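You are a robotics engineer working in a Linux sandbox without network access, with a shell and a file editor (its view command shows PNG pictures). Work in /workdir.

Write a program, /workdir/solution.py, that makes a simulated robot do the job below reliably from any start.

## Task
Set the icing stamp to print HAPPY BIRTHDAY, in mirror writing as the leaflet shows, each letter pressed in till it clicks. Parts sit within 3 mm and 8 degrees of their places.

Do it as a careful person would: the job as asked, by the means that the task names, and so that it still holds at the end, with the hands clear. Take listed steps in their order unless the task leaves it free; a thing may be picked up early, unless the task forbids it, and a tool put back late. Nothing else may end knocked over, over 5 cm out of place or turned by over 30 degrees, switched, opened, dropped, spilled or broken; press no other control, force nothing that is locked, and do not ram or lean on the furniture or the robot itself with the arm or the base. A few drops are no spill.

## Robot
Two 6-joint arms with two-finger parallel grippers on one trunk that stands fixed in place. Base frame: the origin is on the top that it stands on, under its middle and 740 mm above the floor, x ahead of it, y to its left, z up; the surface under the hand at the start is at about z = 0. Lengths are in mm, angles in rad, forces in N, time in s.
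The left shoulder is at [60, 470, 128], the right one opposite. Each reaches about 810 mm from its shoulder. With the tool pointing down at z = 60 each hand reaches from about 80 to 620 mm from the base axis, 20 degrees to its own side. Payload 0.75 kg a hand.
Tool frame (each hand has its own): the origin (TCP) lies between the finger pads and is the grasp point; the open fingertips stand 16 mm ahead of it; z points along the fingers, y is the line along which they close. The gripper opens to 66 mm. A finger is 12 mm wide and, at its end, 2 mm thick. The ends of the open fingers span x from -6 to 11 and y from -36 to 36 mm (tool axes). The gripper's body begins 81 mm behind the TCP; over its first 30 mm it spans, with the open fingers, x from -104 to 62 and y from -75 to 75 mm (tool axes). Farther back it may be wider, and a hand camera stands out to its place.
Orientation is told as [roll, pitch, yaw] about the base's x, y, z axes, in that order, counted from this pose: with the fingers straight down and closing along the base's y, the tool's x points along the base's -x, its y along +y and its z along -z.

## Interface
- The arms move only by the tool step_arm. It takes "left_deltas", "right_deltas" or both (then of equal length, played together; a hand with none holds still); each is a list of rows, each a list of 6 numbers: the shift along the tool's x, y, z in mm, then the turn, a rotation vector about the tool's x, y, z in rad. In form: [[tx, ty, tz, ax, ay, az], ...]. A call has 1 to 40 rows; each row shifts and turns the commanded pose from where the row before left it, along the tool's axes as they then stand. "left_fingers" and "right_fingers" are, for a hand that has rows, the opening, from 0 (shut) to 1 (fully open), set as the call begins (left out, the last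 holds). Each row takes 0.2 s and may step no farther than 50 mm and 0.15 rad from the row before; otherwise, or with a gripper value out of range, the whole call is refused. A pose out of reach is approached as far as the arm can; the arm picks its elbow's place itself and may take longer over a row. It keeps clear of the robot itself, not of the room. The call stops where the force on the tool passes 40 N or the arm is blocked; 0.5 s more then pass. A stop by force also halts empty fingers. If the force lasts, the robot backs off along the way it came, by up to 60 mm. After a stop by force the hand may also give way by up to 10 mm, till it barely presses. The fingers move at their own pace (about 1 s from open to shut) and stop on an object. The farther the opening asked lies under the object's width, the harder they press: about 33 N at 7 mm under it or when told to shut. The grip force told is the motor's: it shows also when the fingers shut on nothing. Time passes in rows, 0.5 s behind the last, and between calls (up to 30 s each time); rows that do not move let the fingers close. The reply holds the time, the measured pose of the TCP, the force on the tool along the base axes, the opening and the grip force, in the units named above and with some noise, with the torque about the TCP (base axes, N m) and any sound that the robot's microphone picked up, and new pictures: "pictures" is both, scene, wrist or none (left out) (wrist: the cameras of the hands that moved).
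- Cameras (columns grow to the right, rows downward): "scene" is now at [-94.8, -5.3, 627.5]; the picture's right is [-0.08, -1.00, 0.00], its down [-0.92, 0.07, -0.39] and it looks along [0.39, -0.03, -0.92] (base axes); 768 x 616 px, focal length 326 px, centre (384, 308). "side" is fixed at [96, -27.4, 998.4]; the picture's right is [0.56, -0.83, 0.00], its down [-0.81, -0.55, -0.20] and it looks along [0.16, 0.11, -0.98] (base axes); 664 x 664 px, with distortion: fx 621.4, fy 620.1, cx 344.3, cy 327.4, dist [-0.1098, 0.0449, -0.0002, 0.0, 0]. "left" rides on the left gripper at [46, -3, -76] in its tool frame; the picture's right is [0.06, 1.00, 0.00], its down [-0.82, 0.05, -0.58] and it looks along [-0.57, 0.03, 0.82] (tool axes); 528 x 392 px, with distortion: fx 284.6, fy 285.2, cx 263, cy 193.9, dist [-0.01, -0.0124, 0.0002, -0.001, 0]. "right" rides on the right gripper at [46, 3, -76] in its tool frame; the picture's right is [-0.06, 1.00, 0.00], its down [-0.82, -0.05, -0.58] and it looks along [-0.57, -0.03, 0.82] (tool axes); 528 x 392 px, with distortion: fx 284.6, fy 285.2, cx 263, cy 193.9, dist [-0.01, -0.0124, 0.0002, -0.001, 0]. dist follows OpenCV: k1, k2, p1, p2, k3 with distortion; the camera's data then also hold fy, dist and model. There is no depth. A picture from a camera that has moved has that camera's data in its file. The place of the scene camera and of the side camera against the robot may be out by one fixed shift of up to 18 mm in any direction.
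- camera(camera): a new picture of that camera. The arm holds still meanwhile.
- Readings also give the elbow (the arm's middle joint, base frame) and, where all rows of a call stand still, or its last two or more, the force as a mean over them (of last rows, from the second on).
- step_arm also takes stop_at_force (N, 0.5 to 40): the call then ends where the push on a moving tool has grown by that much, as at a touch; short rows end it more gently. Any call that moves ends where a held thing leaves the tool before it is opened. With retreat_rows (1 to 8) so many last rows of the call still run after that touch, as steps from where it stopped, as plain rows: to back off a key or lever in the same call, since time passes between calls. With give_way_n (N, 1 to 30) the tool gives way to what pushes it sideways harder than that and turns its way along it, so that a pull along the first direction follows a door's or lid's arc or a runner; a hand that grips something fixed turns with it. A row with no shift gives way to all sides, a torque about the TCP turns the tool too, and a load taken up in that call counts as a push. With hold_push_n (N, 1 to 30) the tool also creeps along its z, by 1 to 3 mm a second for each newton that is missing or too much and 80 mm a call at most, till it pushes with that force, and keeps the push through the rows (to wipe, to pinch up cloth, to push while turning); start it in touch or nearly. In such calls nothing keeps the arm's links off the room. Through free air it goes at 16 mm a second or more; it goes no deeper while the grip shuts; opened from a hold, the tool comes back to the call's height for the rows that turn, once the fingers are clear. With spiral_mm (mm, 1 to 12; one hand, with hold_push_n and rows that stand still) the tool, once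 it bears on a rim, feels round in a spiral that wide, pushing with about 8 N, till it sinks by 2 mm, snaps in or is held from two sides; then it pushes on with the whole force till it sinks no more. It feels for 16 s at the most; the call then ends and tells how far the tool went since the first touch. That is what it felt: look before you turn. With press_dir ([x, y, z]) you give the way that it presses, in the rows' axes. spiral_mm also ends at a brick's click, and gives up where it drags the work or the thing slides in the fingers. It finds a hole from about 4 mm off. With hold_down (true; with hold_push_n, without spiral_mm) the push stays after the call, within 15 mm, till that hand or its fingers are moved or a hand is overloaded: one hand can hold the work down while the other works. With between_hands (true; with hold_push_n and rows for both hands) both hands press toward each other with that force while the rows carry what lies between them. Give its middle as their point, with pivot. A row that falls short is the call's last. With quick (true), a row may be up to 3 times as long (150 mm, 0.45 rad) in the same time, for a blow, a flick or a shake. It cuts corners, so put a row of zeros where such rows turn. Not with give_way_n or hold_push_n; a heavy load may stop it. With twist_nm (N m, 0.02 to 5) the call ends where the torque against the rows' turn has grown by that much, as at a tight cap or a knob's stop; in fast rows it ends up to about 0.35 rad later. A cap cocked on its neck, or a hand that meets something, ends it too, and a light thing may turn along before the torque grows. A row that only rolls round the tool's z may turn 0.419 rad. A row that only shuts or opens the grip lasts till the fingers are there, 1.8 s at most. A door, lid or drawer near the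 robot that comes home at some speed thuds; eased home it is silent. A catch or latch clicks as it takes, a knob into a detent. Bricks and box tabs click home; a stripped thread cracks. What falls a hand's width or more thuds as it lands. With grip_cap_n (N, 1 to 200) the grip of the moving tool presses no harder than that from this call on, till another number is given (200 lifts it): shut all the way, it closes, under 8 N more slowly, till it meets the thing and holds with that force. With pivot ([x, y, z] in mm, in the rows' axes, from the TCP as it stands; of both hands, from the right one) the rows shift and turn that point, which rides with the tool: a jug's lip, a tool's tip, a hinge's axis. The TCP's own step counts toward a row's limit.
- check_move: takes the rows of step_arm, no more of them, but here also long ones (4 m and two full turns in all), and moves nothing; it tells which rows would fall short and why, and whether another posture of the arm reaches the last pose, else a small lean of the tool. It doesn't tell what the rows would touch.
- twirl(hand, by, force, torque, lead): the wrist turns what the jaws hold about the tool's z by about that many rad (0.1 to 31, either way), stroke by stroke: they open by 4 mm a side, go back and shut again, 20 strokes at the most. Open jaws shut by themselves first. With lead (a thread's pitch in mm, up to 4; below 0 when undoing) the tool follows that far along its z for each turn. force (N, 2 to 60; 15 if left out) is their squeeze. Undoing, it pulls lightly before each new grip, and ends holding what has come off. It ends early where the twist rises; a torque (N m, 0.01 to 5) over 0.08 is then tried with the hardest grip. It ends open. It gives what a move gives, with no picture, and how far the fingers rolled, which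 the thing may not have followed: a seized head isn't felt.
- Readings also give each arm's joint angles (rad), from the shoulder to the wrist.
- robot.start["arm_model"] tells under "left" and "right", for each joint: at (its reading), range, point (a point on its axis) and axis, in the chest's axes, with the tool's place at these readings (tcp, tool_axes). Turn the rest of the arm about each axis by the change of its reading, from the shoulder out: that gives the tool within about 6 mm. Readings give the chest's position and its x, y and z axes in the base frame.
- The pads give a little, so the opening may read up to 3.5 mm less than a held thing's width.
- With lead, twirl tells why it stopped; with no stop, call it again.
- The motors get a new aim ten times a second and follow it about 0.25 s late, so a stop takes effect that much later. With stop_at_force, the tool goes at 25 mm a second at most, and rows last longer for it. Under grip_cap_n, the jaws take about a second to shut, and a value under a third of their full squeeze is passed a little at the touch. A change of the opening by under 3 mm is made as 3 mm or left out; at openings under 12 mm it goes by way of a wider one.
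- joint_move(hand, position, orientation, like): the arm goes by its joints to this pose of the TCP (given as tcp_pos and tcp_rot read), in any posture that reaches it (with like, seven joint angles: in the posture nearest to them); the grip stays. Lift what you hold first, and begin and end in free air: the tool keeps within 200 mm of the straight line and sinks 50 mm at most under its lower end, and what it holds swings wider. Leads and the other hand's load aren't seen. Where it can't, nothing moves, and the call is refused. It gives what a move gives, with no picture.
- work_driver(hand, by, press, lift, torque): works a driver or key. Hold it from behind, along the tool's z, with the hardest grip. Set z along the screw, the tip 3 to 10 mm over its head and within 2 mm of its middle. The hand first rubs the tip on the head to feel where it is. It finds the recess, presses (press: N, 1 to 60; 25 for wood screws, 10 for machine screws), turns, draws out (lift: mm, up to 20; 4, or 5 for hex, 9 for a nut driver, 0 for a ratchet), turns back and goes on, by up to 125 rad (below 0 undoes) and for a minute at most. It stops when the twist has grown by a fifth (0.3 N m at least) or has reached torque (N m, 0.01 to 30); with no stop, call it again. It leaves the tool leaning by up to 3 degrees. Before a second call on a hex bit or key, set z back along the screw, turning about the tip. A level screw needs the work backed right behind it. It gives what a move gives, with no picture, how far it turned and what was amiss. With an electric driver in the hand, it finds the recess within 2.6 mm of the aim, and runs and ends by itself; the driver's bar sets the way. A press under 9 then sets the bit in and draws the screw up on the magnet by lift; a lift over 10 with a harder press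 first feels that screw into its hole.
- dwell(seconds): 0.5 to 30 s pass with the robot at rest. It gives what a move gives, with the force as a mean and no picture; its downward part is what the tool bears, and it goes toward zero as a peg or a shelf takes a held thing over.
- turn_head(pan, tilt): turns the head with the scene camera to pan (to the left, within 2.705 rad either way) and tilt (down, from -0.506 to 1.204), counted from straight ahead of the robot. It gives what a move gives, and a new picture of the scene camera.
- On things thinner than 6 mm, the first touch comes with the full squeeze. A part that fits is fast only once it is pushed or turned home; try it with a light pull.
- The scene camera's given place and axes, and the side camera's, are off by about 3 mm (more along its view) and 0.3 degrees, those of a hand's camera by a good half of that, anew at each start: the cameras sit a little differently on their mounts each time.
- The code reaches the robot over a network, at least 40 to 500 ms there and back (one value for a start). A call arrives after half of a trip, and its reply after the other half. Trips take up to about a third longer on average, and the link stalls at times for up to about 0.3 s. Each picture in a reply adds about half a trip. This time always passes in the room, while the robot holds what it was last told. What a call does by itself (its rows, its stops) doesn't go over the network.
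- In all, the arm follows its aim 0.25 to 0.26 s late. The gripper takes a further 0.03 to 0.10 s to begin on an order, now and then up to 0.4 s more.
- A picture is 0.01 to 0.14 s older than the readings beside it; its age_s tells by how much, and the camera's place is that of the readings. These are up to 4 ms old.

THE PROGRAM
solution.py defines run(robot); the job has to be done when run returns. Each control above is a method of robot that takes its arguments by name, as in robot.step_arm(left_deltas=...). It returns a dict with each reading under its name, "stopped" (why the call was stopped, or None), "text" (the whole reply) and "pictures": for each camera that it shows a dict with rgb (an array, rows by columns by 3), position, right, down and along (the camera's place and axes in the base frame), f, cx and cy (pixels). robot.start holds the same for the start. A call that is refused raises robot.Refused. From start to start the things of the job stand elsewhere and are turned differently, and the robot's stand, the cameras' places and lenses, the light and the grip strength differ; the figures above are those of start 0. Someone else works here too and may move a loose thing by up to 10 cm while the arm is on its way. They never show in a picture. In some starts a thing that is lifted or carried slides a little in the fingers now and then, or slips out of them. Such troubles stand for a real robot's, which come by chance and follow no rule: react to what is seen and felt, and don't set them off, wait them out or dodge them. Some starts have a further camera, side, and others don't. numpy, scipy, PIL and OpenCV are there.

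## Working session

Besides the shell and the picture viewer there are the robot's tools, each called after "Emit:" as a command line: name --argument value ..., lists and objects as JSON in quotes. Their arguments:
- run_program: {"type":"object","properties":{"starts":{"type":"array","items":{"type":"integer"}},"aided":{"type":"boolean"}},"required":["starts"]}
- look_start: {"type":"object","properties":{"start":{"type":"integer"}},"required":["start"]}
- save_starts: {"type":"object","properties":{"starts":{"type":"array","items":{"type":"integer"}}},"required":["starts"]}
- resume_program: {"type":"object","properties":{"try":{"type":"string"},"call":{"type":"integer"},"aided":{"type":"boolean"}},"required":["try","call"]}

Start 0 reads:
time: 0.0
left_tcp_pos: [358.1, 378.2, 264.6]
left_tcp_rot: [0.007, 0.019, 0.0]
left_contact_force: [-0.5, -0.4, -1.0]
left_wrist_torque: [-0.01, -0.01, 0.01]
left_width: 66.0
left_grasp_force: 0.2
left_joint angles: [0.3, -0.138, 0.0, 1.606, 0.0, 1.695, 0.298]
left_elbow: [77.0, 464.9, 432.9]
right_tcp_pos: [287.0, 6.2, 213.8]
right_tcp_rot: [-0.019, 0.012, 0.009]
right_contact_force: [-0.8, -1.3, -0.9]
right_wrist_torque: [0.03, -0.02, -0.01]
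right_width: 66.0
right_grasp_force: 0.0
right_joint angles: [1.124, 0.801, 0.0, 0.36, 0.003, 2.004, 1.115]
right_elbow: [171.0, -238.0, 294.1]
chest position: [-0.1, 0.0, 128.1]
chest axes: [[1.0, 0.0004, 0.0], [-0.0004, 1.0, 0.0], [0.0, 0.0, 1.0]]
head pan, tilt: [-0.082, 1.168]
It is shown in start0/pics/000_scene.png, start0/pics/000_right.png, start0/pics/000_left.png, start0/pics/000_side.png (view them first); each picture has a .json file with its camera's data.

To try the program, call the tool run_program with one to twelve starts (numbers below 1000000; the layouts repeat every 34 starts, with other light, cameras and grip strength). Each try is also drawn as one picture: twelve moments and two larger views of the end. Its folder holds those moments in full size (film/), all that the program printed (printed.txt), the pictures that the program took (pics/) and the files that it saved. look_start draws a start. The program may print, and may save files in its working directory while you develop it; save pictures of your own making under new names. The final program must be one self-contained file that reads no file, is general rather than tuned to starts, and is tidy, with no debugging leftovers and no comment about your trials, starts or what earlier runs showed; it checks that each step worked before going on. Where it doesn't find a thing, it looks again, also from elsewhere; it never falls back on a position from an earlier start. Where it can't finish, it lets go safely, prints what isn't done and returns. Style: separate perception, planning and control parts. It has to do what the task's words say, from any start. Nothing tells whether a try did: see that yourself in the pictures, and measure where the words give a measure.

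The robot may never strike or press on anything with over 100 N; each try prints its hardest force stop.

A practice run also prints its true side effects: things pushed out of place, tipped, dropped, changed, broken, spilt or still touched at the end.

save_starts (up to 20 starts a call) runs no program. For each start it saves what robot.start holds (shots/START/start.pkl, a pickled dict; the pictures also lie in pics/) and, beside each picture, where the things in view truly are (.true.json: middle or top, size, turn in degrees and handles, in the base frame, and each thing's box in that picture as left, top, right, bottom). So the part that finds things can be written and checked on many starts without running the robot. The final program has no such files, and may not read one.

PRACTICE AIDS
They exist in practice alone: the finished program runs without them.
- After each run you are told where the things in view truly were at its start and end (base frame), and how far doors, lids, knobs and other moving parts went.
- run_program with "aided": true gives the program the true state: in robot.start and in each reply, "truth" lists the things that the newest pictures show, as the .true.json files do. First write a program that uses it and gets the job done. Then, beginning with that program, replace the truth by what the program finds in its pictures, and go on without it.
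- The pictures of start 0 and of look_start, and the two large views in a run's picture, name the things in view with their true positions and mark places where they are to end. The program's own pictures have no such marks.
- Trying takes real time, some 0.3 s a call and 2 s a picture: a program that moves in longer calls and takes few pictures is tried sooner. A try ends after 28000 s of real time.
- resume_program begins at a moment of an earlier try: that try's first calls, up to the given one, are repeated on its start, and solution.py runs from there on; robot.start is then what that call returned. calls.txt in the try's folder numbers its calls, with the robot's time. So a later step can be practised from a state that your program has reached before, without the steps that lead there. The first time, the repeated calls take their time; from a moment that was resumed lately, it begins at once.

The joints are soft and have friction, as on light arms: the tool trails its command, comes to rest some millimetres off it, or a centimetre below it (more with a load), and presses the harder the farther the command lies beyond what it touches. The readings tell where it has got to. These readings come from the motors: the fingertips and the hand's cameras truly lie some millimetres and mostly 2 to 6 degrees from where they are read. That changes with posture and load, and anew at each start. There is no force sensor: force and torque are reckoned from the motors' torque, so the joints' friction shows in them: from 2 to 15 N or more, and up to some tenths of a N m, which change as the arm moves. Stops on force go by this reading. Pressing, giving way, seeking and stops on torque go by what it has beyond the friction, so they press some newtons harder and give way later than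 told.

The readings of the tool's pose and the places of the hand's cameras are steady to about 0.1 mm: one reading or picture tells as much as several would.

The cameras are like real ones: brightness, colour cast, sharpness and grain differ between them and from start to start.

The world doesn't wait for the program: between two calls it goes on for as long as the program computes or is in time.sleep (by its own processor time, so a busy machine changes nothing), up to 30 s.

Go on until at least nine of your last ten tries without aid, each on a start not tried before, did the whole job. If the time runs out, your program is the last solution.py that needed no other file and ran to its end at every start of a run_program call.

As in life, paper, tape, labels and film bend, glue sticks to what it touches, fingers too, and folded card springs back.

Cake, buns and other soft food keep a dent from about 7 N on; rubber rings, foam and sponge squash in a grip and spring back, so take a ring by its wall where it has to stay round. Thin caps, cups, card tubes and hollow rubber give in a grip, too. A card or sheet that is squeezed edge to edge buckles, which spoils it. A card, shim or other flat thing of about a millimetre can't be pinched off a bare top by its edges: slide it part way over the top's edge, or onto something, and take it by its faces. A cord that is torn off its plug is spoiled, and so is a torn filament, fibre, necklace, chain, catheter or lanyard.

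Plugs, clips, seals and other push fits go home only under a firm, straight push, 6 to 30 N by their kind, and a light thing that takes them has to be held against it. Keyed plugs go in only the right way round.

```bash
cd /workdir; ls -laR . | head -50; cat start0/pics/*.json; nproc; free -g; python3 -c "import cv2, scipy, numpy, sys; print(cv2.__version__, scipy.__version__, numpy.__version__, sys.version)"; pip list 2>/dev/null
```

```text
.:
total 16
drwxr-xr-x  4 agent agent 4096 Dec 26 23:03 .
drwxr-xr-x 22 root  root  4096 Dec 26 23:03 ..
drwxr-xr-x  2 agent agent 4096 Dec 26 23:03 pics
drwxr-xr-x  3 agent agent 4096 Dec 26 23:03 start0

./pics:
total 8
drwxr-xr-x 2 agent agent 4096 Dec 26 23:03 .
drwxr-xr-x 4 agent agent 4096 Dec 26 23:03 ..

./start0:
total 12
drwxr-xr-x 3 agent agent 4096 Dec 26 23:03 .
drwxr-xr-x 4 agent agent 4096 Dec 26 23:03 ..
drwxr-xr-x 2 agent agent 4096 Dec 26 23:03 pics

./start0/pics:
total 1896
drwxr-xr-x 2 agent agent   4096 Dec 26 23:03 .
drwxr-xr-x 3 agent agent   4096 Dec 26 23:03 ..
-rw-r--r-- 1 agent agent    272 Jan  1  1970 000_left.json
-rw-r--r-- 1 agent agent 275194 Jan  1  1970 000_left.png
-rw-r--r-- 1 agent agent    272 Jan  1  1970 000_right.json
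-rw-r--r-- 1 agent agent 260646 Jan  1  1970 000_right.png
-rw-r--r-- 1 agent agent    194 Jan  1  1970 000_scene.json
-rw-r--r-- 1 agent agent 685138 Jan  1  1970 000_scene.png
-rw-r--r-- 1 agent agent    270 Jan  1  1970 000_side.json
-rw-r--r-- 1 agent agent 686777 Jan  1  1970 000_side.png
{"position": [313.7, 374.9, 341.5], "right": [-0.0582, 0.9983, 0.0079], "down": [0.8273, 0.0438, 0.5601], "along": [0.5587, 0.0391, -0.8284], "f": 284.6, "cx": 263.0, "cy": 193.9, "fy": 285.2, "dist": [-0.01, -0.0124, 0.0002, -0.001, 0], "model": "radial", "age_s": 0.034}{"position": [240.7, 10.7, 289.2], "right": [0.0526, 0.9984, -0.0199], "down": [0.8236, -0.0321, 0.5662], "along": [0.5647, -0.0461, -0.824], "f": 284.6, "cx": 263.0, "cy": 193.9, "fy": 285.2, "dist": [-0.01, -0.0124, 0.0002, -0.001, 0], "model": "radial", "age_s": 0.045}{"position": [-94.8, -5.3, 627.5], "right": [-0.0813, -0.9967, 0.0], "down": [-0.9165, 0.0747, -0.393], "along": [0.3917, -0.0319, -0.9195], "f": 326.5, "cx": 384.0, "cy": 308.0, "age_s": 0.042}{"position": [96.0, -27.4, 998.4], "right": [0.5615, -0.8275, 0.0], "down": [-0.8111, -0.5504, -0.1979], "along": [0.1637, 0.1111, -0.9802], "f": 621.4, "cx": 344.3, "cy": 327.4, "fy": 620.1, "dist": [-0.1098, 0.0449, -0.0002, 0.0, 0], "model": "radial", "age_s": 0.038}2
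               total        used        free      shared  buff/cache   available
Mem:               3           0           3           0           0           3
Swap:              0           0           0
4.12.0 1.16.1 2.3.5 3.13.15 (main, Aug  5 2026, 12:25:43) [GCC 15.3.0]
```

View /workdir/start0/pics/000_scene.png

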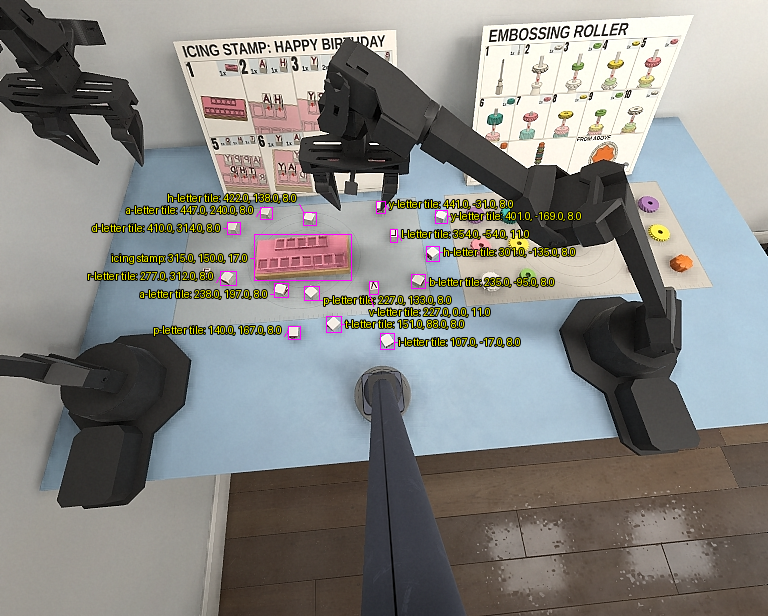

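View /workdir/start0/pics/000_right.png

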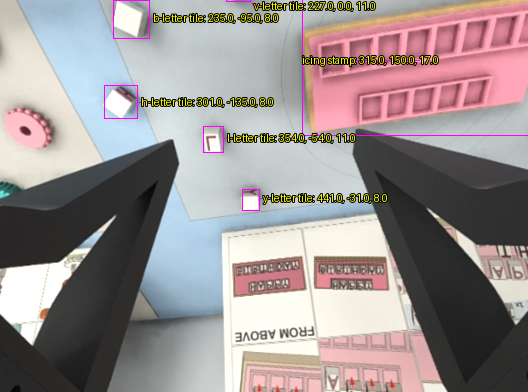

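View /workdir/start0/pics/000_left.png

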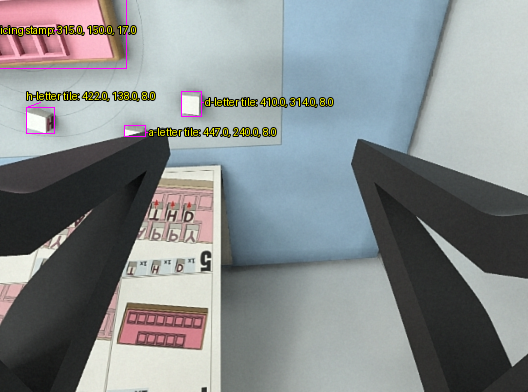

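View /workdir/start0/pics/000_side.png

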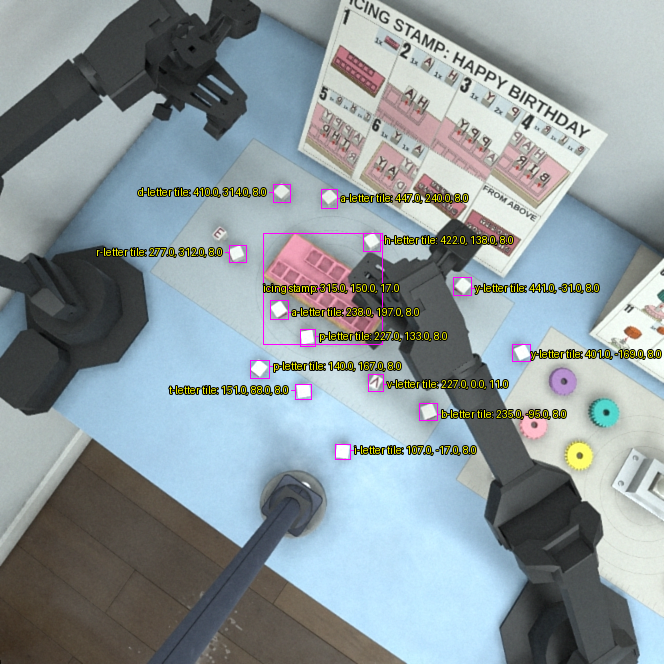

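Emit:
save_starts --starts '[0,1,2,3,4,5,6,7,8,9,10,11,12,13,14,15,16,17,18,19]'

```text
shots/0: start.pkl, pics/000_scene.true.json, pics/000_right.true.json, pics/000_left.true.json, pics/000_side.true.json
shots/1: start.pkl, pics/000_scene.true.json, pics/000_right.true.json, pics/000_left.true.json, pics/000_side.true.json
shots/2: start.pkl, pics/000_scene.true.json, pics/000_right.true.json, pics/000_left.true.json, pics/000_side.true.json
shots/3: start.pkl, pics/000_scene.true.json, pics/000_right.true.json, pics/000_left.true.json, pics/000_side.true.json
shots/4: start.pkl, pics/000_scene.true.json, pics/000_right.true.json, pics/000_left.true.json, pics/000_side.true.json
shots/5: start.pkl, pics/000_scene.true.json, pics/000_right.true.json, pics/000_left.true.json, pics/000_side.true.json
shots/6: start.pkl, pics/000_scene.true.json, pics/000_right.true.json, pics/000_left.true.json, pics/000_side.true.json
shots/7: start.pkl, pics/000_scene.true.json, pics/000_right.true.json, pics/000_left.true.json, pics/000_side.true.json
shots/8: start.pkl, pics/000_scene.true.json, pics/000_right.true.json, pics/000_left.true.json, pics/000_side.true.json
shots/9: start.pkl, pics/000_scene.true.json, pics/000_right.true.json, pics/000_left.true.json, pics/000_side.true.json
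shots/10: start.pkl, pics/000_scene.true.json, pics/000_right.true.json, pics/000_left.true.json, pics/000_side.true.json
shots/11: start.pkl, pics/000_scene.true.json, pics/000_right.true.json, pics/000_left.true.json, pics/000_side.true.json
shots/12: start.pkl, pics/000_scene.true.json, pics/000_right.true.json, pics/000_left.true.json, pics/000_side.true.json
shots/13: start.pkl, pics/000_scene.true.json, pics/000_right.true.json, pics/000_left.true.json, pics/000_side.true.json
shots/14: start.pkl, pics/000_scene.true.json, pics/000_right.true.json, pics/000_left.true.json, pics/000_side.true.json
shots/15: start.pkl, pics/000_scene.true.json, pics/000_right.true.json, pics/000_left.true.json, pics/000_side.true.json
shots/16: start.pkl, pics/000_scene.true.json, pics/000_right.true.json, pics/000_left.true.json, pics/000_side.true.json
shots/17: start.pkl, pics/000_scene.true.json, pics/000_right.true.json, pics/000_left.true.json, pics/000_side.true.json
shots/18: start.pkl, pics/000_scene.true.json, pics/000_right.true.json, pics/000_left.true.json, pics/000_side.true.json
shots/19: start.pkl, pics/000_scene.true.json, pics/000_right.true.json, pics/000_left.true.json, pics/000_side.true.json
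```

Emit:
look_start --start 1

```text
time: 0.0
left_tcp_pos: [265.2, 359.1, 286.8]
left_tcp_rot: [0.009, 0.016, -0.003]
left_contact_force: [-0.3, 0.3, 0.3]
left_wrist_torque: [0.01, -0.03, 0.0]
left_width: 66.0
left_grasp_force: 0.1
left_joint angles: [0.496, -0.384, 0.0, 1.761, 0.0, 1.784, 0.492]
left_elbow: [10.0, 497.0, 427.9]
right_tcp_pos: [394.4, -469.8, 201.8]
right_tcp_rot: [-0.002, 0.019, 0.005]
right_contact_force: [-0.4, 0.4, 0.4]
right_wrist_torque: [-0.03, 0.02, -0.02]
right_width: 66.0
right_grasp_force: 0.1
right_joint angles: [0.002, -0.065, 0.0, 1.735, -0.002, 1.492, -0.005]
right_elbow: [99.9, -469.9, 430.9]
chest position: [0.1, 0.0, 128.0]
chest axes: [[1.0, 0.0, 0.0], [0.0, 1.0, 0.0], [0.0, 0.0, 1.0]]
head pan, tilt: [0.049, 1.201]
pictures: runs/002_start1/pics/000_scene.png, runs/002_start1/pics/000_right.png, runs/002_start1/pics/000_left.png, runs/002_start1/pics/000_side.png
```

```bash
cd /workdir; ls -R shots/0 runs; cat shots/0/pics/000_scene.true.json; echo; python3 -c "
import pickle
s=pickle.load(open('shots/0/start.pkl','rb'))
for k,v in s.items():
    if k=='pictures':
        for c,p in v.items(): print(c,{kk:(vv if kk!='rgb' else vv.shape) for kk,vv in p.items()})
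    else: print(k,':',v)
"
```

```text
runs:
002_start1

runs/002_start1:
pics

runs/002_start1/pics:
000_left.json
000_left.png
000_right.json
000_right.png
000_scene.json
000_scene.png
000_side.json
000_side.png

shots/0:
pics
start.pkl

shots/0/pics:
000_left.json
000_left.png
000_left.true.json
000_right.json
000_right.png
000_right.true.json
000_scene.json
000_scene.png
000_scene.true.json
000_side.json
000_side.png
000_side.true.json
{"time_s": 0.0, "things": [{"name": "icing stamp", "centre": [315.0, 150.0, 17.0], "size": [204.0, 92.0, 33.0], "yaw": -90.0, "tilt": 0, "foot_top_z": [0.0, 33.0], "box": [254, 234, 351, 280]}, {"name": "h-letter tile", "centre": [422.0, 138.0, 8.0], "size": [16.0, 20.0, 23.0], "yaw": -113.0, "tilt": 90, "foot_top_z": [0.0, 16.0], "box": [303, 212, 316, 225]}, {"name": "a-letter tile", "centre": [238.0, 197.0, 8.0], "size": [16.0, 20.0, 23.0], "yaw": -21.0, "tilt": 90, "foot_top_z": [0.0, 16.0], "box": [274, 283, 288, 297]}, {"name": "p-letter tile", "centre": [227.0, 133.0, 8.0], "size": [16.0, 20.0, 23.0], "yaw": -55.0, "tilt": 90, "foot_top_z": [0.0, 16.0], "box": [304, 286, 319, 300]}, {"name": "p-letter tile", "centre": [140.0, 167.0, 8.0], "size": [16.0, 20.0, 23.0], "yaw": 77.0, "tilt": 90, "foot_top_z": [0.0, 16.0], "box": [288, 326, 300, 339]}, {"name": "y-letter tile", "centre": [401.0, -169.0, 8.0], "size": [16.0, 20.0, 23.0], "yaw": -96.0, "tilt": 90, "foot_top_z": [0.0, 16.0], "box": [435, 210, 447, 223]}, {"name": "b-letter tile", "centre": [235.0, -95.0, 8.0], "size": [16.0, 20.0, 23.0], "yaw": -127.0, "tilt": 90, "foot_top_z": [0.0, 16.0], "box": [411, 274, 425, 288]}, {"name": "i-letter tile", "centre": [107.0, -17.0, 8.0], "size": [16.0, 20.0, 23.0], "yaw": 27.0, "tilt": 90, "foot_top_z": [0.0, 16.0], "box": [380, 333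, 394, 349]}, {"name": "r-letter tile", "centre": [277.0, 312.0, 8.0], "size": [16.0, 20.0, 23.0], "yaw": 118.0, "tilt": 90, "foot_top_z": [0.0, 16.0], "box": [220, 271, 236, 285]}, {"name": "t-letter tile", "centre": [151.0, 88.0, 8.0], "size": [16.0, 20.0, 23.0], "yaw": -27.0, "tilt": 90, "foot_top_z": [0.0, 16.0], "box": [326, 316, 341, 332]}, {"name": "h-letter tile", "centre": [301.0, -135.0, 8.0], "size": [16.0, 20.0, 23.0], "yaw": -53.0, "tilt": 90, "foot_top_z": [0.0, 16.0], "box": [426, 246, 439, 261]}, {"name": "d-letter tile", "centre": [410.0, 314.0, 8.0], "size": [16.0, 20.0, 23.0], "yaw": -9.0, "tilt": 90, "foot_top_z": [0.0, 16.0], "box": [227, 222, 240, 234]}, {"name": "a-letter tile", "centre": [447.0, 240.0, 8.0], "size": [16.0, 20.0, 23.0], "yaw": 75.0, "tilt": 90, "foot_top_z": [0.0, 16.0], "box": [260, 207, 272, 219]}, {"name": "y-letter tile", "centre": [441.0, -31.0, 8.0], "size": [16.0, 20.0, 23.0], "yaw": 18.0, "tilt": 90, "foot_top_z": [0.0, 16.0], "box": [376, 201, 385, 213]}, {"name": "v-letter tile", "centre": [227.0, 0.0, 11.0], "size": [16.0, 20.0, 23.0], "yaw": 93.0, "tilt": 0, "foot_top_z": [0.0, 23.0], "box": [369, 281, 378, 294]}, {"name": "l-letter tile", "centre": [354.0, -54.0, 11.0], "size": [16.0, 20.0, 23.0], "yaw": -97.0, "tilt": 0, "foot_top_z": [0.0, 23.0], "box": [390, 229, 397, 242]}]}
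stopped : None
text : time: 0.0
left_tcp_pos: [358.1, 378.2, 264.6]
left_tcp_rot: [0.007, 0.019, 0.0]
left_contact_force: [-0.5, -0.4, -1.0]
left_wrist_torque: [-0.01, -0.01, 0.01]
left_width: 66.0
left_grasp_force: 0.2
left_joint angles: [0.3, -0.138, 0.0, 1.606, 0.0, 1.695, 0.298]
left_elbow: [77.0, 464.9, 432.9]
right_tcp_pos: [287.0, 6.2, 213.8]
right_tcp_rot: [-0.019, 0.012, 0.009]
right_contact_force: [-0.8, -1.3, -0.9]
right_wrist_torque: [0.03, -0.02, -0.01]
right_width: 66.0
right_grasp_force: 0.0
right_joint angles: [1.124, 0.801, 0.0, 0.36, 0.003, 2.004, 1.115]
right_elbow: [171.0, -238.0, 294.1]
chest position: [-0.1, 0.0, 128.1]
chest axes: [[1.0, 0.0004, 0.0], [-0.0004, 1.0, 0.0], [0.0, 0.0, 1.0]]
head pan, tilt: [-0.082, 1.168]
time : 0.0
left_tcp_pos : [358.1, 378.2, 264.6]
left_tcp_rot : [0.007, 0.019, 0.0]
left_contact_force : [-0.5, -0.4, -1.0]
left_wrist_torque : [-0.01, -0.01, 0.01]
left_width : 66.0
left_grasp_force : 0.2
left_joint angles : [0.3, -0.138, 0.0, 1.606, 0.0, 1.695, 0.298]
left_elbow : [77.0, 464.9, 432.9]
right_tcp_pos : [287.0, 6.2, 213.8]
right_tcp_rot : [-0.019, 0.012, 0.009]
right_contact_force : [-0.8, -1.3, -0.9]
right_wrist_torque : [0.03, -0.02, -0.01]
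right_width : 66.0
right_grasp_force : 0.0
right_joint angles : [1.124, 0.801, 0.0, 0.36, 0.003, 2.004, 1.115]
right_elbow : [171.0, -238.0, 294.1]
chest position : [-0.1, 0.0, 128.1]
chest axes : [[1.0, 0.0004, 0.0], [-0.0004, 1.0, 0.0], [0.0, 0.0, 1.0]]
head pan, tilt : [-0.082, 1.168]
scene {'position': array([-94.8,  -5.3, 627.5]), 'right': array([-0.0813, -0.9967,  0.    ]), 'down': array([-0.9165,  0.0747, -0.393 ]), 'along': array([ 0.3917, -0.0319, -0.9195]), 'f': 326.5, 'cx': 384.0, 'cy': 308.0, 'age_s': 0.042, 'rgb': (616, 768, 3)}
right {'position': array([240.7,  10.7, 289.2]), 'right': array([ 0.0526,  0.9984, -0.0199]), 'down': array([ 0.8236, -0.0321,  0.5662]), 'along': array([ 0.5647, -0.0461, -0.824 ]), 'f': 284.6, 'cx': 263.0, 'cy': 193.9, 'fy': 285.2, 'dist': array([-0.01  , -0.0124,  0.0002, -0.001 ,  0.    ]), 'model': 'radial', 'age_s': 0.045, 'rgb': (392, 528, 3)}
left {'position': array([313.7, 374.9, 341.5]), 'right': array([-0.0582,  0.9983,  0.0079]), 'down': array([0.8273, 0.0438, 0.5601]), 'along': array([ 0.5587,  0.0391, -0.8284]), 'f': 284.6, 'cx': 263.0, 'cy': 193.9, 'fy': 285.2, 'dist': array([-0.01  , -0.0124,  0.0002, -0.001 ,  0.    ]), 'model': 'radial', 'age_s': 0.034, 'rgb': (392, 528, 3)}
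side {'position': array([ 96. , -27.4, 998.4]), 'right': array([ 0.5615, -0.8275,  0.    ]), 'down': array([-0.8111, -0.5504, -0.1979]), 'along': array([ 0.1637,  0.1111, -0.9802]), 'f': 621.4, 'cx': 344.3, 'cy': 327.4, 'fy': 620.1, 'dist': array([-0.1098,  0.0449, -0.0002,  0.    ,  0.    ]), 'model': 'radial', 'age_s': 0.038, 'rgb': (664, 664, 3)}
arm_model : {'left': {'at': [0.2995, -0.13771, 0.0, 1.6057, -0.00052, 1.69419, 0.2988], 'range': [[-3.05433, 3.05433], [-1.81514, 1.22173], [0.0, 0.0], [0.03491, 3.10669], [-3.05433, 3.05433], [-1.8326, 2.19911], [-3.05433, 3.05433]], 'point': [[60.0, 470.0, -48.0], [60.0, 470.0, 0.0], [60.0, 470.0, 0.0], [77.0, 464.8, 305.4], [267.1, 406.1, 325.9], [362.1, 376.7, 336.2], [360.1, 377.4, 231.4]], 'axis': [[0.0, 0.0, -1.0], [0.295, 0.9555, 0.0], [0.0, 0.0, 0.0], [0.295, 0.9555, 0.0], [-0.9505, 0.2934, -0.1027], [0.2949, 0.9555, 0.0005], [0.0196, -0.0065, 0.9998]], 'slides': [False, False, False, False, False, False, False], 'tcp': [358.3, 378.0, 136.5], 'tool_axes': [[-0.9998, -0.0002, 0.0188], [-0.0001, 1.0, 0.0065], [-0.0188, 0.0065, -0.9998]]}, 'right': {'at': [1.12452, 0.80111, 0.0, 0.36024, 0.00314, 2.00329, 1.11579], 'range': [[-3.05433, 3.05433], [-1.81514, 1.22173], [0.0, 0.0], [0.03491, 3.10669], [-3.05433, 3.05433], [-1.8326, 2.19911], [-3.05433, 3.05433]], 'point': [[60.0, -470.0, -48.0], [60.0, -470.0, 0.0], [60.0, -470.0, 0.0], [170.9, -238.3, 166.1], [250.0, -72.8, 245.7], [289.6, 10.0, 285.5], [288.3, 7.9, 180.8]], 'axis': [[0.0, 0.0, 1.0], [-0.9021, 0.4315, 0.0], [0.0, 0.0, 0.0], [-0.9021, 0.4315, 0.0], [0.3958, 0.8275, 0.3982], [-0.9026, 0.4304, 0.0028], [-0.0124, -0.0194, -0.9997]], 'slides': [False, False, False, False, False, False, False], 'tcp': [287.2, 6.1, 85.8], 'tool_axes': [[-0.9999, -0.0091, 0.0118],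 [-0.0093, 0.9998, -0.0193], [-0.0116, -0.0194, -0.9997]]}}
```

View /workdir/runs/002_start1/pics/000_scene.png

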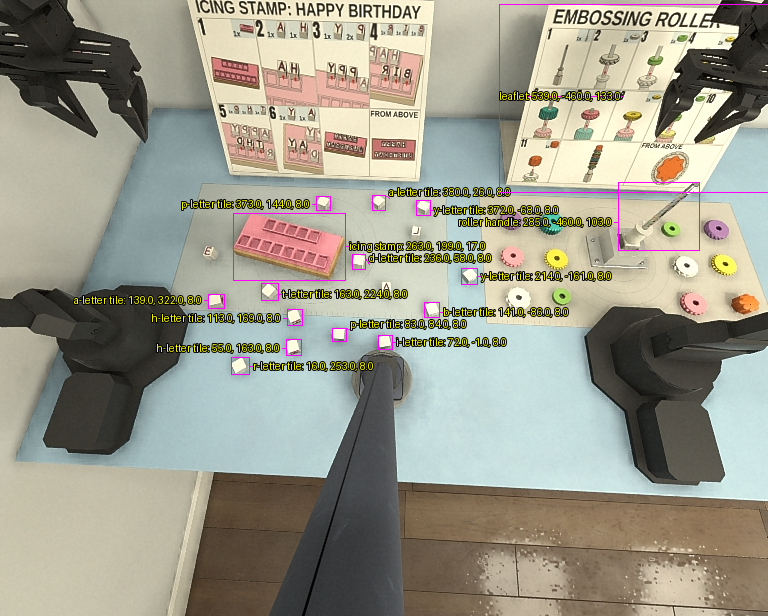

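View /workdir/runs/002_start1/pics/000_side.png

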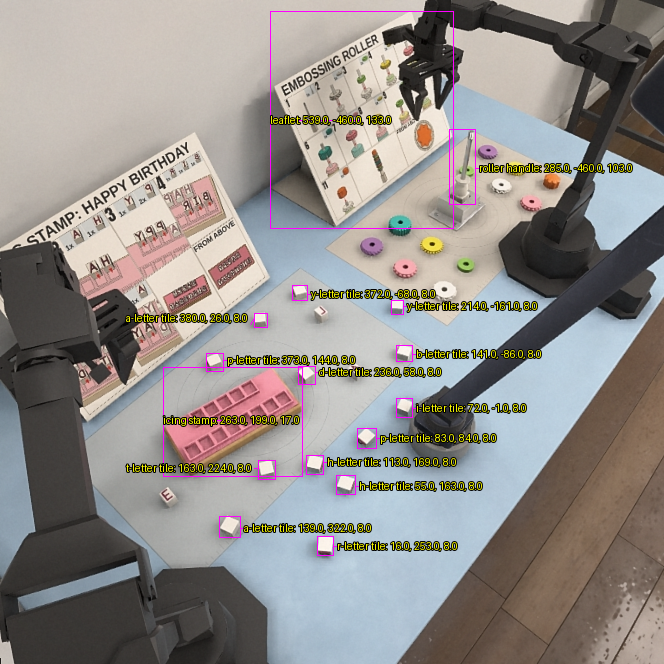

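Emit:
save_starts --starts '[20,21,22,23,24,25,26,27,28,29,30,31,32,33]'

```text
shots/20: start.pkl, pics/000_scene.true.json, pics/000_right.true.json, pics/000_left.true.json, pics/000_side.true.json
shots/21: start.pkl, pics/000_scene.true.json, pics/000_right.true.json, pics/000_left.true.json, pics/000_side.true.json
shots/22: start.pkl, pics/000_scene.true.json, pics/000_right.true.json, pics/000_left.true.json, pics/000_side.true.json
shots/23: start.pkl, pics/000_scene.true.json, pics/000_right.true.json, pics/000_left.true.json, pics/000_side.true.json
shots/24: start.pkl, pics/000_scene.true.json, pics/000_right.true.json, pics/000_left.true.json, pics/000_side.true.json
shots/25: start.pkl, pics/000_scene.true.json, pics/000_right.true.json, pics/000_left.true.json, pics/000_side.true.json
shots/26: start.pkl, pics/000_scene.true.json, pics/000_right.true.json, pics/000_left.true.json, pics/000_side.true.json
shots/27: start.pkl, pics/000_scene.true.json, pics/000_right.true.json, pics/000_left.true.json, pics/000_side.true.json
shots/28: start.pkl, pics/000_scene.true.json, pics/000_right.true.json, pics/000_left.true.json, pics/000_side.true.json
shots/29: start.pkl, pics/000_scene.true.json, pics/000_right.true.json, pics/000_left.true.json, pics/000_side.true.json
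shots/30: start.pkl, pics/000_scene.true.json, pics/000_right.true.json, pics/000_left.true.json, pics/000_side.true.json
shots/31: start.pkl, pics/000_scene.true.json, pics/000_right.true.json, pics/000_left.true.json, pics/000_side.true.json
shots/32: start.pkl, pics/000_scene.true.json, pics/000_right.true.json, pics/000_left.true.json, pics/000_side.true.json
shots/33: start.pkl, pics/000_scene.true.json, pics/000_right.true.json, pics/000_left.true.json, pics/000_side.true.json
```

```bash
cd /workdir; cat > truths.py <<'E'
import json,glob,pickle,sys
def truth(s):
    T={}
    for f in glob.glob(f'shots/{s}/pics/*.true.json'):
        for t in json.load(open(f))['things']:
            T[(t['name'],tuple(t.get('centre',t.get('top',[0]))))]=t
    return list(T.values())
if __name__=='__main__':
  for s in range(20):
    st=pickle.load(open(f'shots/{s}/start.pkl','rb'))
    print('==',s,list(st['pictures']),st['left_tcp_pos'],st['right_tcp_pos'],st['head pan, tilt'],st['pictures']['scene']['position'],st['pictures']['scene']['f'],st['pictures']['left']['f'])
    o=[]
    for t in truth(s):
        n=t['name']
        if 'tile' in n: o.append(f"{n[0]}({t['centre'][0]:.0f},{t['centre'][1]:.0f},{t['centre'][2]:.0f};{t['yaw']:.0f},{t['tilt']})")
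        else: print('   ',n,t.get('centre'),t.get('size'),t.get('yaw'))
    print('   ',' '.join(o))
E
python3 truths.py
```

```text
== 0 ['scene', 'right', 'left', 'side'] [358.1, 378.2, 264.6] [287.0, 6.2, 213.8] [-0.082, 1.168] [-94.8  -5.3 627.5] 326.5 284.6
    icing stamp [315.0, 150.0, 17.0] [204.0, 92.0, 33.0] -90.0
    h(422,138,8;-113,90) a(238,197,8;-21,90) p(227,133,8;-55,90) p(140,167,8;77,90) y(401,-169,8;-96,90) b(235,-95,8;-127,90) i(107,-17,8;27,90) r(277,312,8;118,90) t(151,88,8;-27,90) h(301,-135,8;-53,90) d(410,314,8;-9,90) a(447,240,8;75,90) y(441,-31,8;18,90) v(227,0,11;93,0) l(354,-54,11;-97,0)
== 1 ['scene', 'right', 'left', 'side'] [265.2, 359.1, 286.8] [394.4, -469.8, 201.8] [0.049, 1.201] [-97.7   3.1 625.4] 353.7 284.6
    icing stamp [263.0, 199.0, 17.0] [204.0, 92.0, 33.0] -104.0
    leaflet [539.0, -460.0, 133.0] [420.0, 193.0, 265.0] -90.0
    roller handle [285.0, -460.0, 103.0] [30.0, 30.0, 196.0] -90.0
    h(113,169,8;28,90) a(380,26,8;50,90) p(83,84,8;-10,90) p(373,144,8;-30,90) y(214,-161,8;153,90) b(141,-86,8;19,90) i(72,-1,8;106,90) r(16,253,8;95,90) t(163,224,8;168,90) h(55,163,8;22,90) d(236,58,8;-9,90) a(139,322,8;18,90) y(372,-68,8;-93,90)
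== 2 ['scene', 'right', 'left', 'side'] [282.6, 213.5, 297.0] [350.2, -31.4, 214.1] [0.117, 0.969] [-78.9   9.6 642.1] 388.3 284.6
    icing stamp [327.0, 183.0, 17.0] [204.0, 92.0, 33.0] -102.0
    h(168,162,8;-12,90) a(134,101,8;92,90) p(378,25,8;-26,90) p(412,326,8;-77,90) y(256,-109,8;32,90) b(395,-119,8;93,90) i(185,-65,8;173,90) r(227,162,8;-162,90) t(535,404,8;80,90) h(453,59,8;-62,90) d(447,146,8;-131,90) a(203,60,8;88,90) y(287,-34,8;-90,90) l(354,-54,11;-97,0) v(227,0,11;93,0)
== 3 ['scene', 'right', 'left', 'side'] [340.5, 479.4, 334.5] [394.8, -469.0, 201.7] [0.609, 1.127] [-103.5   39.4  630.1] 331.7 284.6
    icing stamp [138.0, 209.0, 17.0] [204.0, 92.0, 33.0] 28.0
    leaflet [539.0, -410.0, 133.0] [420.0, 193.0, 265.0] -90.0
    roller handle [285.0, -410.0, 103.0] [30.0, 30.0, 196.0] -90.0
    h(268,330,8;113,90) a(285,271,8;-174,90) p(445,-27,8;-8,90) p(347,39,8;54,90) y(133,64,8;-82,90) b(342,163,8;20,90) i(324,110,8;8,90) r(238,39,8;-65,90) t(390,210,8;100,90) h(273,-60,8;-151,90) d(247,501,8;-120,90) a(336,307,8;-153,90) y(101,-20,8;-21,90)
== 4 ['scene', 'right', 'left', 'side'] [309.3, 282.7, 269.1] [287.3, 7.5, 214.7] [0.262, 0.977] [-81.7  21.1 641.4] 320.6 284.6
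    icing stamp [314.0, 130.0, 17.0] [204.0, 92.0, 33.0] -172.0
    h(248,305,8;-67,90) a(382,384,8;-147,90) p(316,-54,8;-96,90) p(328,304,8;155,90) y(411,-36,8;-84,90) b(454,184,8;-71,90) i(186,-66,8;99,90) r(420,287,8;66,90) t(194,258,8;-46,90) h(297,-101,8;-78,90) d(162,63,8;41,90) a(455,119,8;38,90) y(88,48,8;-102,90) v(227,0,11;93,0) l(354,-54,11;-97,0)
== 5 ['scene', 'right', 'left', 'side'] [346.1, 477.0, 251.3] [394.7, -466.3, 201.8] [0.597, 1.119] [-102.3   39.3  630.8] 361.7 284.6
    icing stamp [358.0, 165.0, 17.0] [204.0, 92.0, 33.0] -97.0
    roller handle [385.0, -460.0, 103.0] [30.0, 30.0, 196.0] -90.0
    zigzag ring [356.0, -588.0, 5.0] [45.0, 45.0, 10.0] 90.0
    h(469,189,8;-92,90) a(314,410,8;176,90) p(463,114,8;12,90) p(145,114,8;-54,90) y(329,300,8;-147,90) b(220,69,8;-114,90) i(133,0,8;106,90) r(409,357,8;170,90) t(165,333,8;104,90) h(196,139,8;68,90) d(488,430,8;-49,90) a(218,253,8;119,90) y(244,165,8;-107,90)
== 6 ['scene', 'right', 'left', 'side'] [329.3, 258.7, 255.8] [350.6, -28.0, 218.6] [0.33, 1.07] [-90.2  23.9 634.3] 373.7 284.6
    icing stamp [314.0, 160.0, 17.0] [204.0, 92.0, 33.0] -101.0
    h(191,385,8;-56,90) a(444,308,8;55,90) p(409,-101,8;1,90) p(434,184,8;-25,90) y(456,39,8;-27,90) b(595,-128,8;70,90) i(213,91,8;118,90) r(237,367,8;99,90) t(191,183,8;-159,90) h(357,-45,8;-107,90) d(399,363,8;-134,90) a(384,437,8;178,90) y(460,112,8;170,90) l(404,-54,11;-97,0) v(277,0,11;93,0)
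== 7 ['scene', 'right', 'left', 'side'] [321.0, 269.2, 299.1] [286.4, -5.8, 214.6] [0.29, 1.056] [-88.3  21.5 635.2] 316.3 284.6
    icing stamp [250.0, 120.0, 17.0] [204.0, 92.0, 33.0] 176.0
    h(389,162,8;-4,90) a(564,386,8;94,90) p(303,-126,8;111,90) p(299,246,8;-112,90) y(275,-75,8;-43,90) b(151,28,8;99,90) i(236,242,8;63,90) r(415,270,8;-97,90) t(388,343,8;-104,90) h(450,81,8;-163,90) d(320,434,8;75,90) a(381,31,8;-130,90) y(344,201,8;-157,90) v(277,0,11;93,0) l(404,-54,11;-97,0)
== 8 ['scene', 'right', 'left', 'side'] [314.8, 352.1, 281.8] [394.9, -469.5, 202.2] [0.187, 1.141] [-93.4  12.6 629.2] 315.6 284.6
    icing stamp [250.0, 181.0, 17.0] [204.0, 92.0, 33.0] -96.0
    leaflet [539.0, -460.0, 133.0] [420.0, 193.0, 265.0] -90.0
    roller handle [285.0, -460.0, 103.0] [30.0, 30.0, 196.0] -90.0
    h(370,2,8;-109,90) a(380,147,8;140,90) p(216,-154,8;-96,90) p(364,462,8;130,90) y(294,29,8;-86,90) b(241,-7,8;-120,90) i(132,-17,8;-158,90) r(67,180,8;-111,90) t(244,481,8;-130,90) h(163,82,8;158,90) d(76,233,8;141,90) a(163,159,8;-52,90) y(235,48,8;-155,90)
== 9 ['scene', 'right', 'left', 'side'] [349.3, 474.5, 326.2] [394.9, -469.3, 202.2] [0.33, 1.038] [-87.8  24.7 636.6] 391.1 284.6
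    icing stamp [271.0, 186.0, 17.0] [204.0, 92.0, 33.0] 132.0
    roller handle [385.0, -410.0, 103.0] [30.0, 30.0, 196.0] -90.0
    zigzag ring [356.0, -538.0, 5.0] [45.0, 45.0, 10.0] 90.0
    h(494,112,8;-139,90) a(305,348,8;-3,90) p(572,-102,8;-96,90) p(470,248,8;144,90) y(253,4,8;-37,90) b(480,-21,8;169,90) i(542,-44,8;-125,90) r(446,161,8;43,90) t(215,483,8;58,90) h(357,11,8;176,90) d(250,437,8;-165,90) a(517,474,8;-120,90) y(415,226,8;-146,90)
== 10 ['scene', 'right', 'left', 'side'] [267.7, 322.1, 346.4] [394.5, -469.4, 201.9] [0.131, 1.065] [-86.4   9.6 634.7] 385.5 284.6
    icing stamp [255.0, 163.0, 17.0] [204.0, 92.0, 33.0] -92.0
    leaflet [539.0, -460.0, 133.0] [420.0, 193.0, 265.0] -90.0
    roller handle [285.0, -460.0, 103.0] [30.0, 30.0, 196.0] -90.0
    h(336,175,8;77,90) a(173,223,8;-125,90) p(332,65,8;-26,90) p(354,252,8;-10,90) y(121,-65,8;-117,90) b(252,298,8;-178,90) i(282,-139,8;18,90) r(60,283,8;-36,90) t(355,302,8;-22,90) h(73,139,8;142,90) d(134,124,8;-92,90) a(144,308,8;39,90) y(89,8,8;-110,90)
== 11 ['scene', 'right', 'left', 'side'] [313.8, 277.8, 329.1] [286.3, -17.3, 214.0] [0.363, 0.97] [-83.7  29.  642. ] 380.7 284.6
    icing stamp [312.0, 183.0, 17.0] [204.0, 92.0, 33.0] -89.0
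    h(408,335,8;-52,90) a(162,20,8;89,90) p(160,-38,8;-49,90) p(177,198,8;10,90) y(102,-5,8;77,90) b(300,-1,8;-136,90) i(454,155,8;4,90) r(131,247,8;51,90) t(454,306,8;139,90) h(391,41,8;153,90) d(418,468,8;98,90) a(219,135,8;-112,90) y(398,226,8;-128,90) v(227,0,11;93,0) l(354,-54,11;-97,0)
== 12 ['scene', 'right', 'left', 'side'] [356.7, 292.7, 246.5] [395.0, -467.7, 202.1] [0.22, 1.063] [-87.4  16.2 634.8] 382.6 284.6
    icing stamp [164.0, 158.0, 17.0] [204.0, 92.0, 33.0] -106.0
    roller handle [385.0, -460.0, 103.0] [30.0, 30.0, 196.0] -90.0
    zigzag ring [356.0, -588.0, 5.0] [45.0, 45.0, 10.0] 90.0
    h(256,454,8;168,90) a(333,205,8;-59,90) p(446,-59,8;-152,90) p(280,51,8;-15,90) y(383,-145,8;-150,90) b(437,203,8;-23,90) i(135,-1,8;-159,90) r(360,144,8;175,90) t(415,269,8;-22,90) h(468,145,8;149,90) d(381,325,8;-113,90) a(374,71,8;-22,90) y(214,-56,8;0,90)
== 13 ['scene', 'right', 'left', 'side'] [299.5, 292.9, 344.6] [394.9, -468.1, 202.1] [0.332, 1.098] [-92.5  23.2 632.2] 372.9 284.6
    icing stamp [297.0, 84.0, 17.0] [204.0, 92.0, 33.0] -178.0
    roller handle [385.0, -460.0, 103.0] [30.0, 30.0, 196.0] -90.0
    zigzag ring [356.0, -588.0, 5.0] [45.0, 45.0, 10.0] 90.0
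    h(422,458,8;-140,90) a(253,342,8;135,90) p(486,-134,8;106,90) p(336,299,8;-101,90) y(163,-53,8;-55,90) b(335,239,8;72,90) i(384,-167,8;166,90) r(489,305,8;-45,90) t(246,458,8;-124,90) h(226,-108,8;-64,90) d(293,406,8;-151,90) a(430,214,8;69,90) y(480,-43,8;49,90)
== 14 ['scene', 'right', 'left', 'side'] [298.1, 327.8, 332.0] [287.6, 2.9, 216.9] [0.309, 1.07] [-89.7  22.4 634.3] 308.3 284.6
    icing stamp [238.0, 131.0, 17.0] [204.0, 92.0, 33.0] 25.0
    h(229,449,8;54,90) a(425,223,8;42,90) p(414,33,8;-69,90) p(117,322,8;-98,90) y(185,-44,8;-4,90) b(388,-116,8;60,90) i(321,13,8;85,90) r(378,317,8;44,90) t(295,496,8;-12,90) h(92,79,8;-89,90) d(384,177,8;-162,90) a(377,372,8;-54,90) y(413,275,8;114,90) v(227,0,11;93,0) l(354,-54,11;-97,0)
== 15 ['scene', 'right', 'left', 'side'] [333.5, 436.6, 253.5] [395.0, -467.9, 202.1] [0.309, 1.182] [-98.9  19.4 626.6] 310.0 284.6
    icing stamp [185.0, 280.0, 17.0] [204.0, 92.0, 33.0] -19.0
    roller handle [385.0, -460.0, 103.0] [30.0, 30.0, 196.0] -90.0
    zigzag ring [356.0, -588.0, 5.0] [45.0, 45.0, 10.0] 90.0
    h(304,90,8;177,90) a(422,449,8;-57,90) p(347,220,8;-11,90) p(357,107,8;102,90) y(457,123,8;4,90) b(581,-143,8;83,90) i(262,-40,8;-74,90) r(315,46,8;-84,90) t(283,387,8;-77,90) h(307,154,8;-167,90) d(396,349,8;82,90) a(137,33,8;171,90) y(421,24,8;167,90)
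== 16 ['scene', 'right', 'left', 'side'] [311.0, 485.6, 246.4] [394.4, -469.3, 201.9] [0.065, 1.126] [-91.1   4.4 630.3] 370.0 284.6
    icing stamp [314.0, 160.0, 17.0] [204.0, 92.0, 33.0] -97.0
    roller handle [335.0, -460.0, 103.0] [30.0, 30.0, 196.0] -90.0
    leaflet [589.0, -460.0, 133.0] [420.0, 193.0, 265.0] -90.0
    h(228,366,8;64,90) a(43,215,8;-116,90) p(205,172,8;-4,90) p(225,93,8;-85,90) y(188,34,8;-170,90) b(396,-32,8;150,90) i(426,-105,8;-63,90) r(218,282,8;-63,90) t(158,268,8;53,90) h(242,-181,8;-110,90) d(438,166,8;80,90) a(141,142,8;165,90) y(415,62,8;48,90)
== 17 ['scene', 'right', 'left', 'side'] [322.1, 411.1, 265.9] [394.7, -470.7, 201.8] [0.702, 1.126] [-107.2   44.6  630.3] 366.7 284.6
    icing stamp [173.0, 124.0, 17.0] [204.0, 92.0, 33.0] -139.0
    roller handle [335.0, -460.0, 103.0] [30.0, 30.0, 196.0] -90.0
    leaflet [589.0, -460.0, 133.0] [420.0, 193.0, 265.0] -90.0
    h(103,312,8;-38,90) a(384,182,8;-47,90) p(348,134,8;-3,90) p(336,437,8;109,90) y(330,5,8;132,90) b(367,50,8;27,90) i(105,-19,8;-97,90) r(188,472,8;-148,90) t(193,311,8;-105,90) h(336,212,8;56,90) d(189,256,8;98,90) a(348,343,8;-44,90) y(431,181,8;51,90)
== 18 ['scene', 'right', 'left', 'side'] [321.8, 421.0, 312.2] [394.8, -467.8, 202.0] [0.447, 1.082] [-94.4  31.4 633.3] 316.4 284.6
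    icing stamp [358.0, 152.0, 17.0] [204.0, 92.0, 33.0] -90.0
    roller handle [385.0, -460.0, 103.0] [30.0, 30.0, 196.0] -90.0
    zigzag ring [356.0, -588.0, 5.0] [45.0, 45.0, 10.0] 90.0
    h(230,361,8;-116,90) a(339,-48,8;177,90) p(271,111,8;34,90) p(161,115,8;59,90) y(499,47,8;-50,90) b(278,222,8;-43,90) i(509,135,8;28,90) r(226,467,8;109,90) t(390,297,8;98,90) h(206,258,8;152,90) d(333,308,8;-84,90) a(382,16,8;-78,90) y(463,-74,8;-180,90)
== 19 ['scene', 'right', 'left', 'side'] [270.6, 229.2, 323.1] [287.3, 4.0, 215.7] [0.138, 0.939] [-76.9  11.6 644.6] 358.3 284.6
    icing stamp [173.0, 206.0, 17.0] [204.0, 92.0, 33.0] -77.0
    h(477,395,8;-62,90) a(381,163,8;106,90) p(491,-102,8;-147,90) p(370,482,8;-57,90) y(411,255,8;128,90) b(117,51,8;-54,90) i(382,116,8;-46,90) r(330,237,8;159,90) t(496,199,8;-178,90) h(316,-9,8;-72,90) d(312,281,8;-36,90) a(314,96,8;-165,90) y(353,-67,8;-118,90) v(277,50,11;93,0) l(404,-4,11;-97,0)
```

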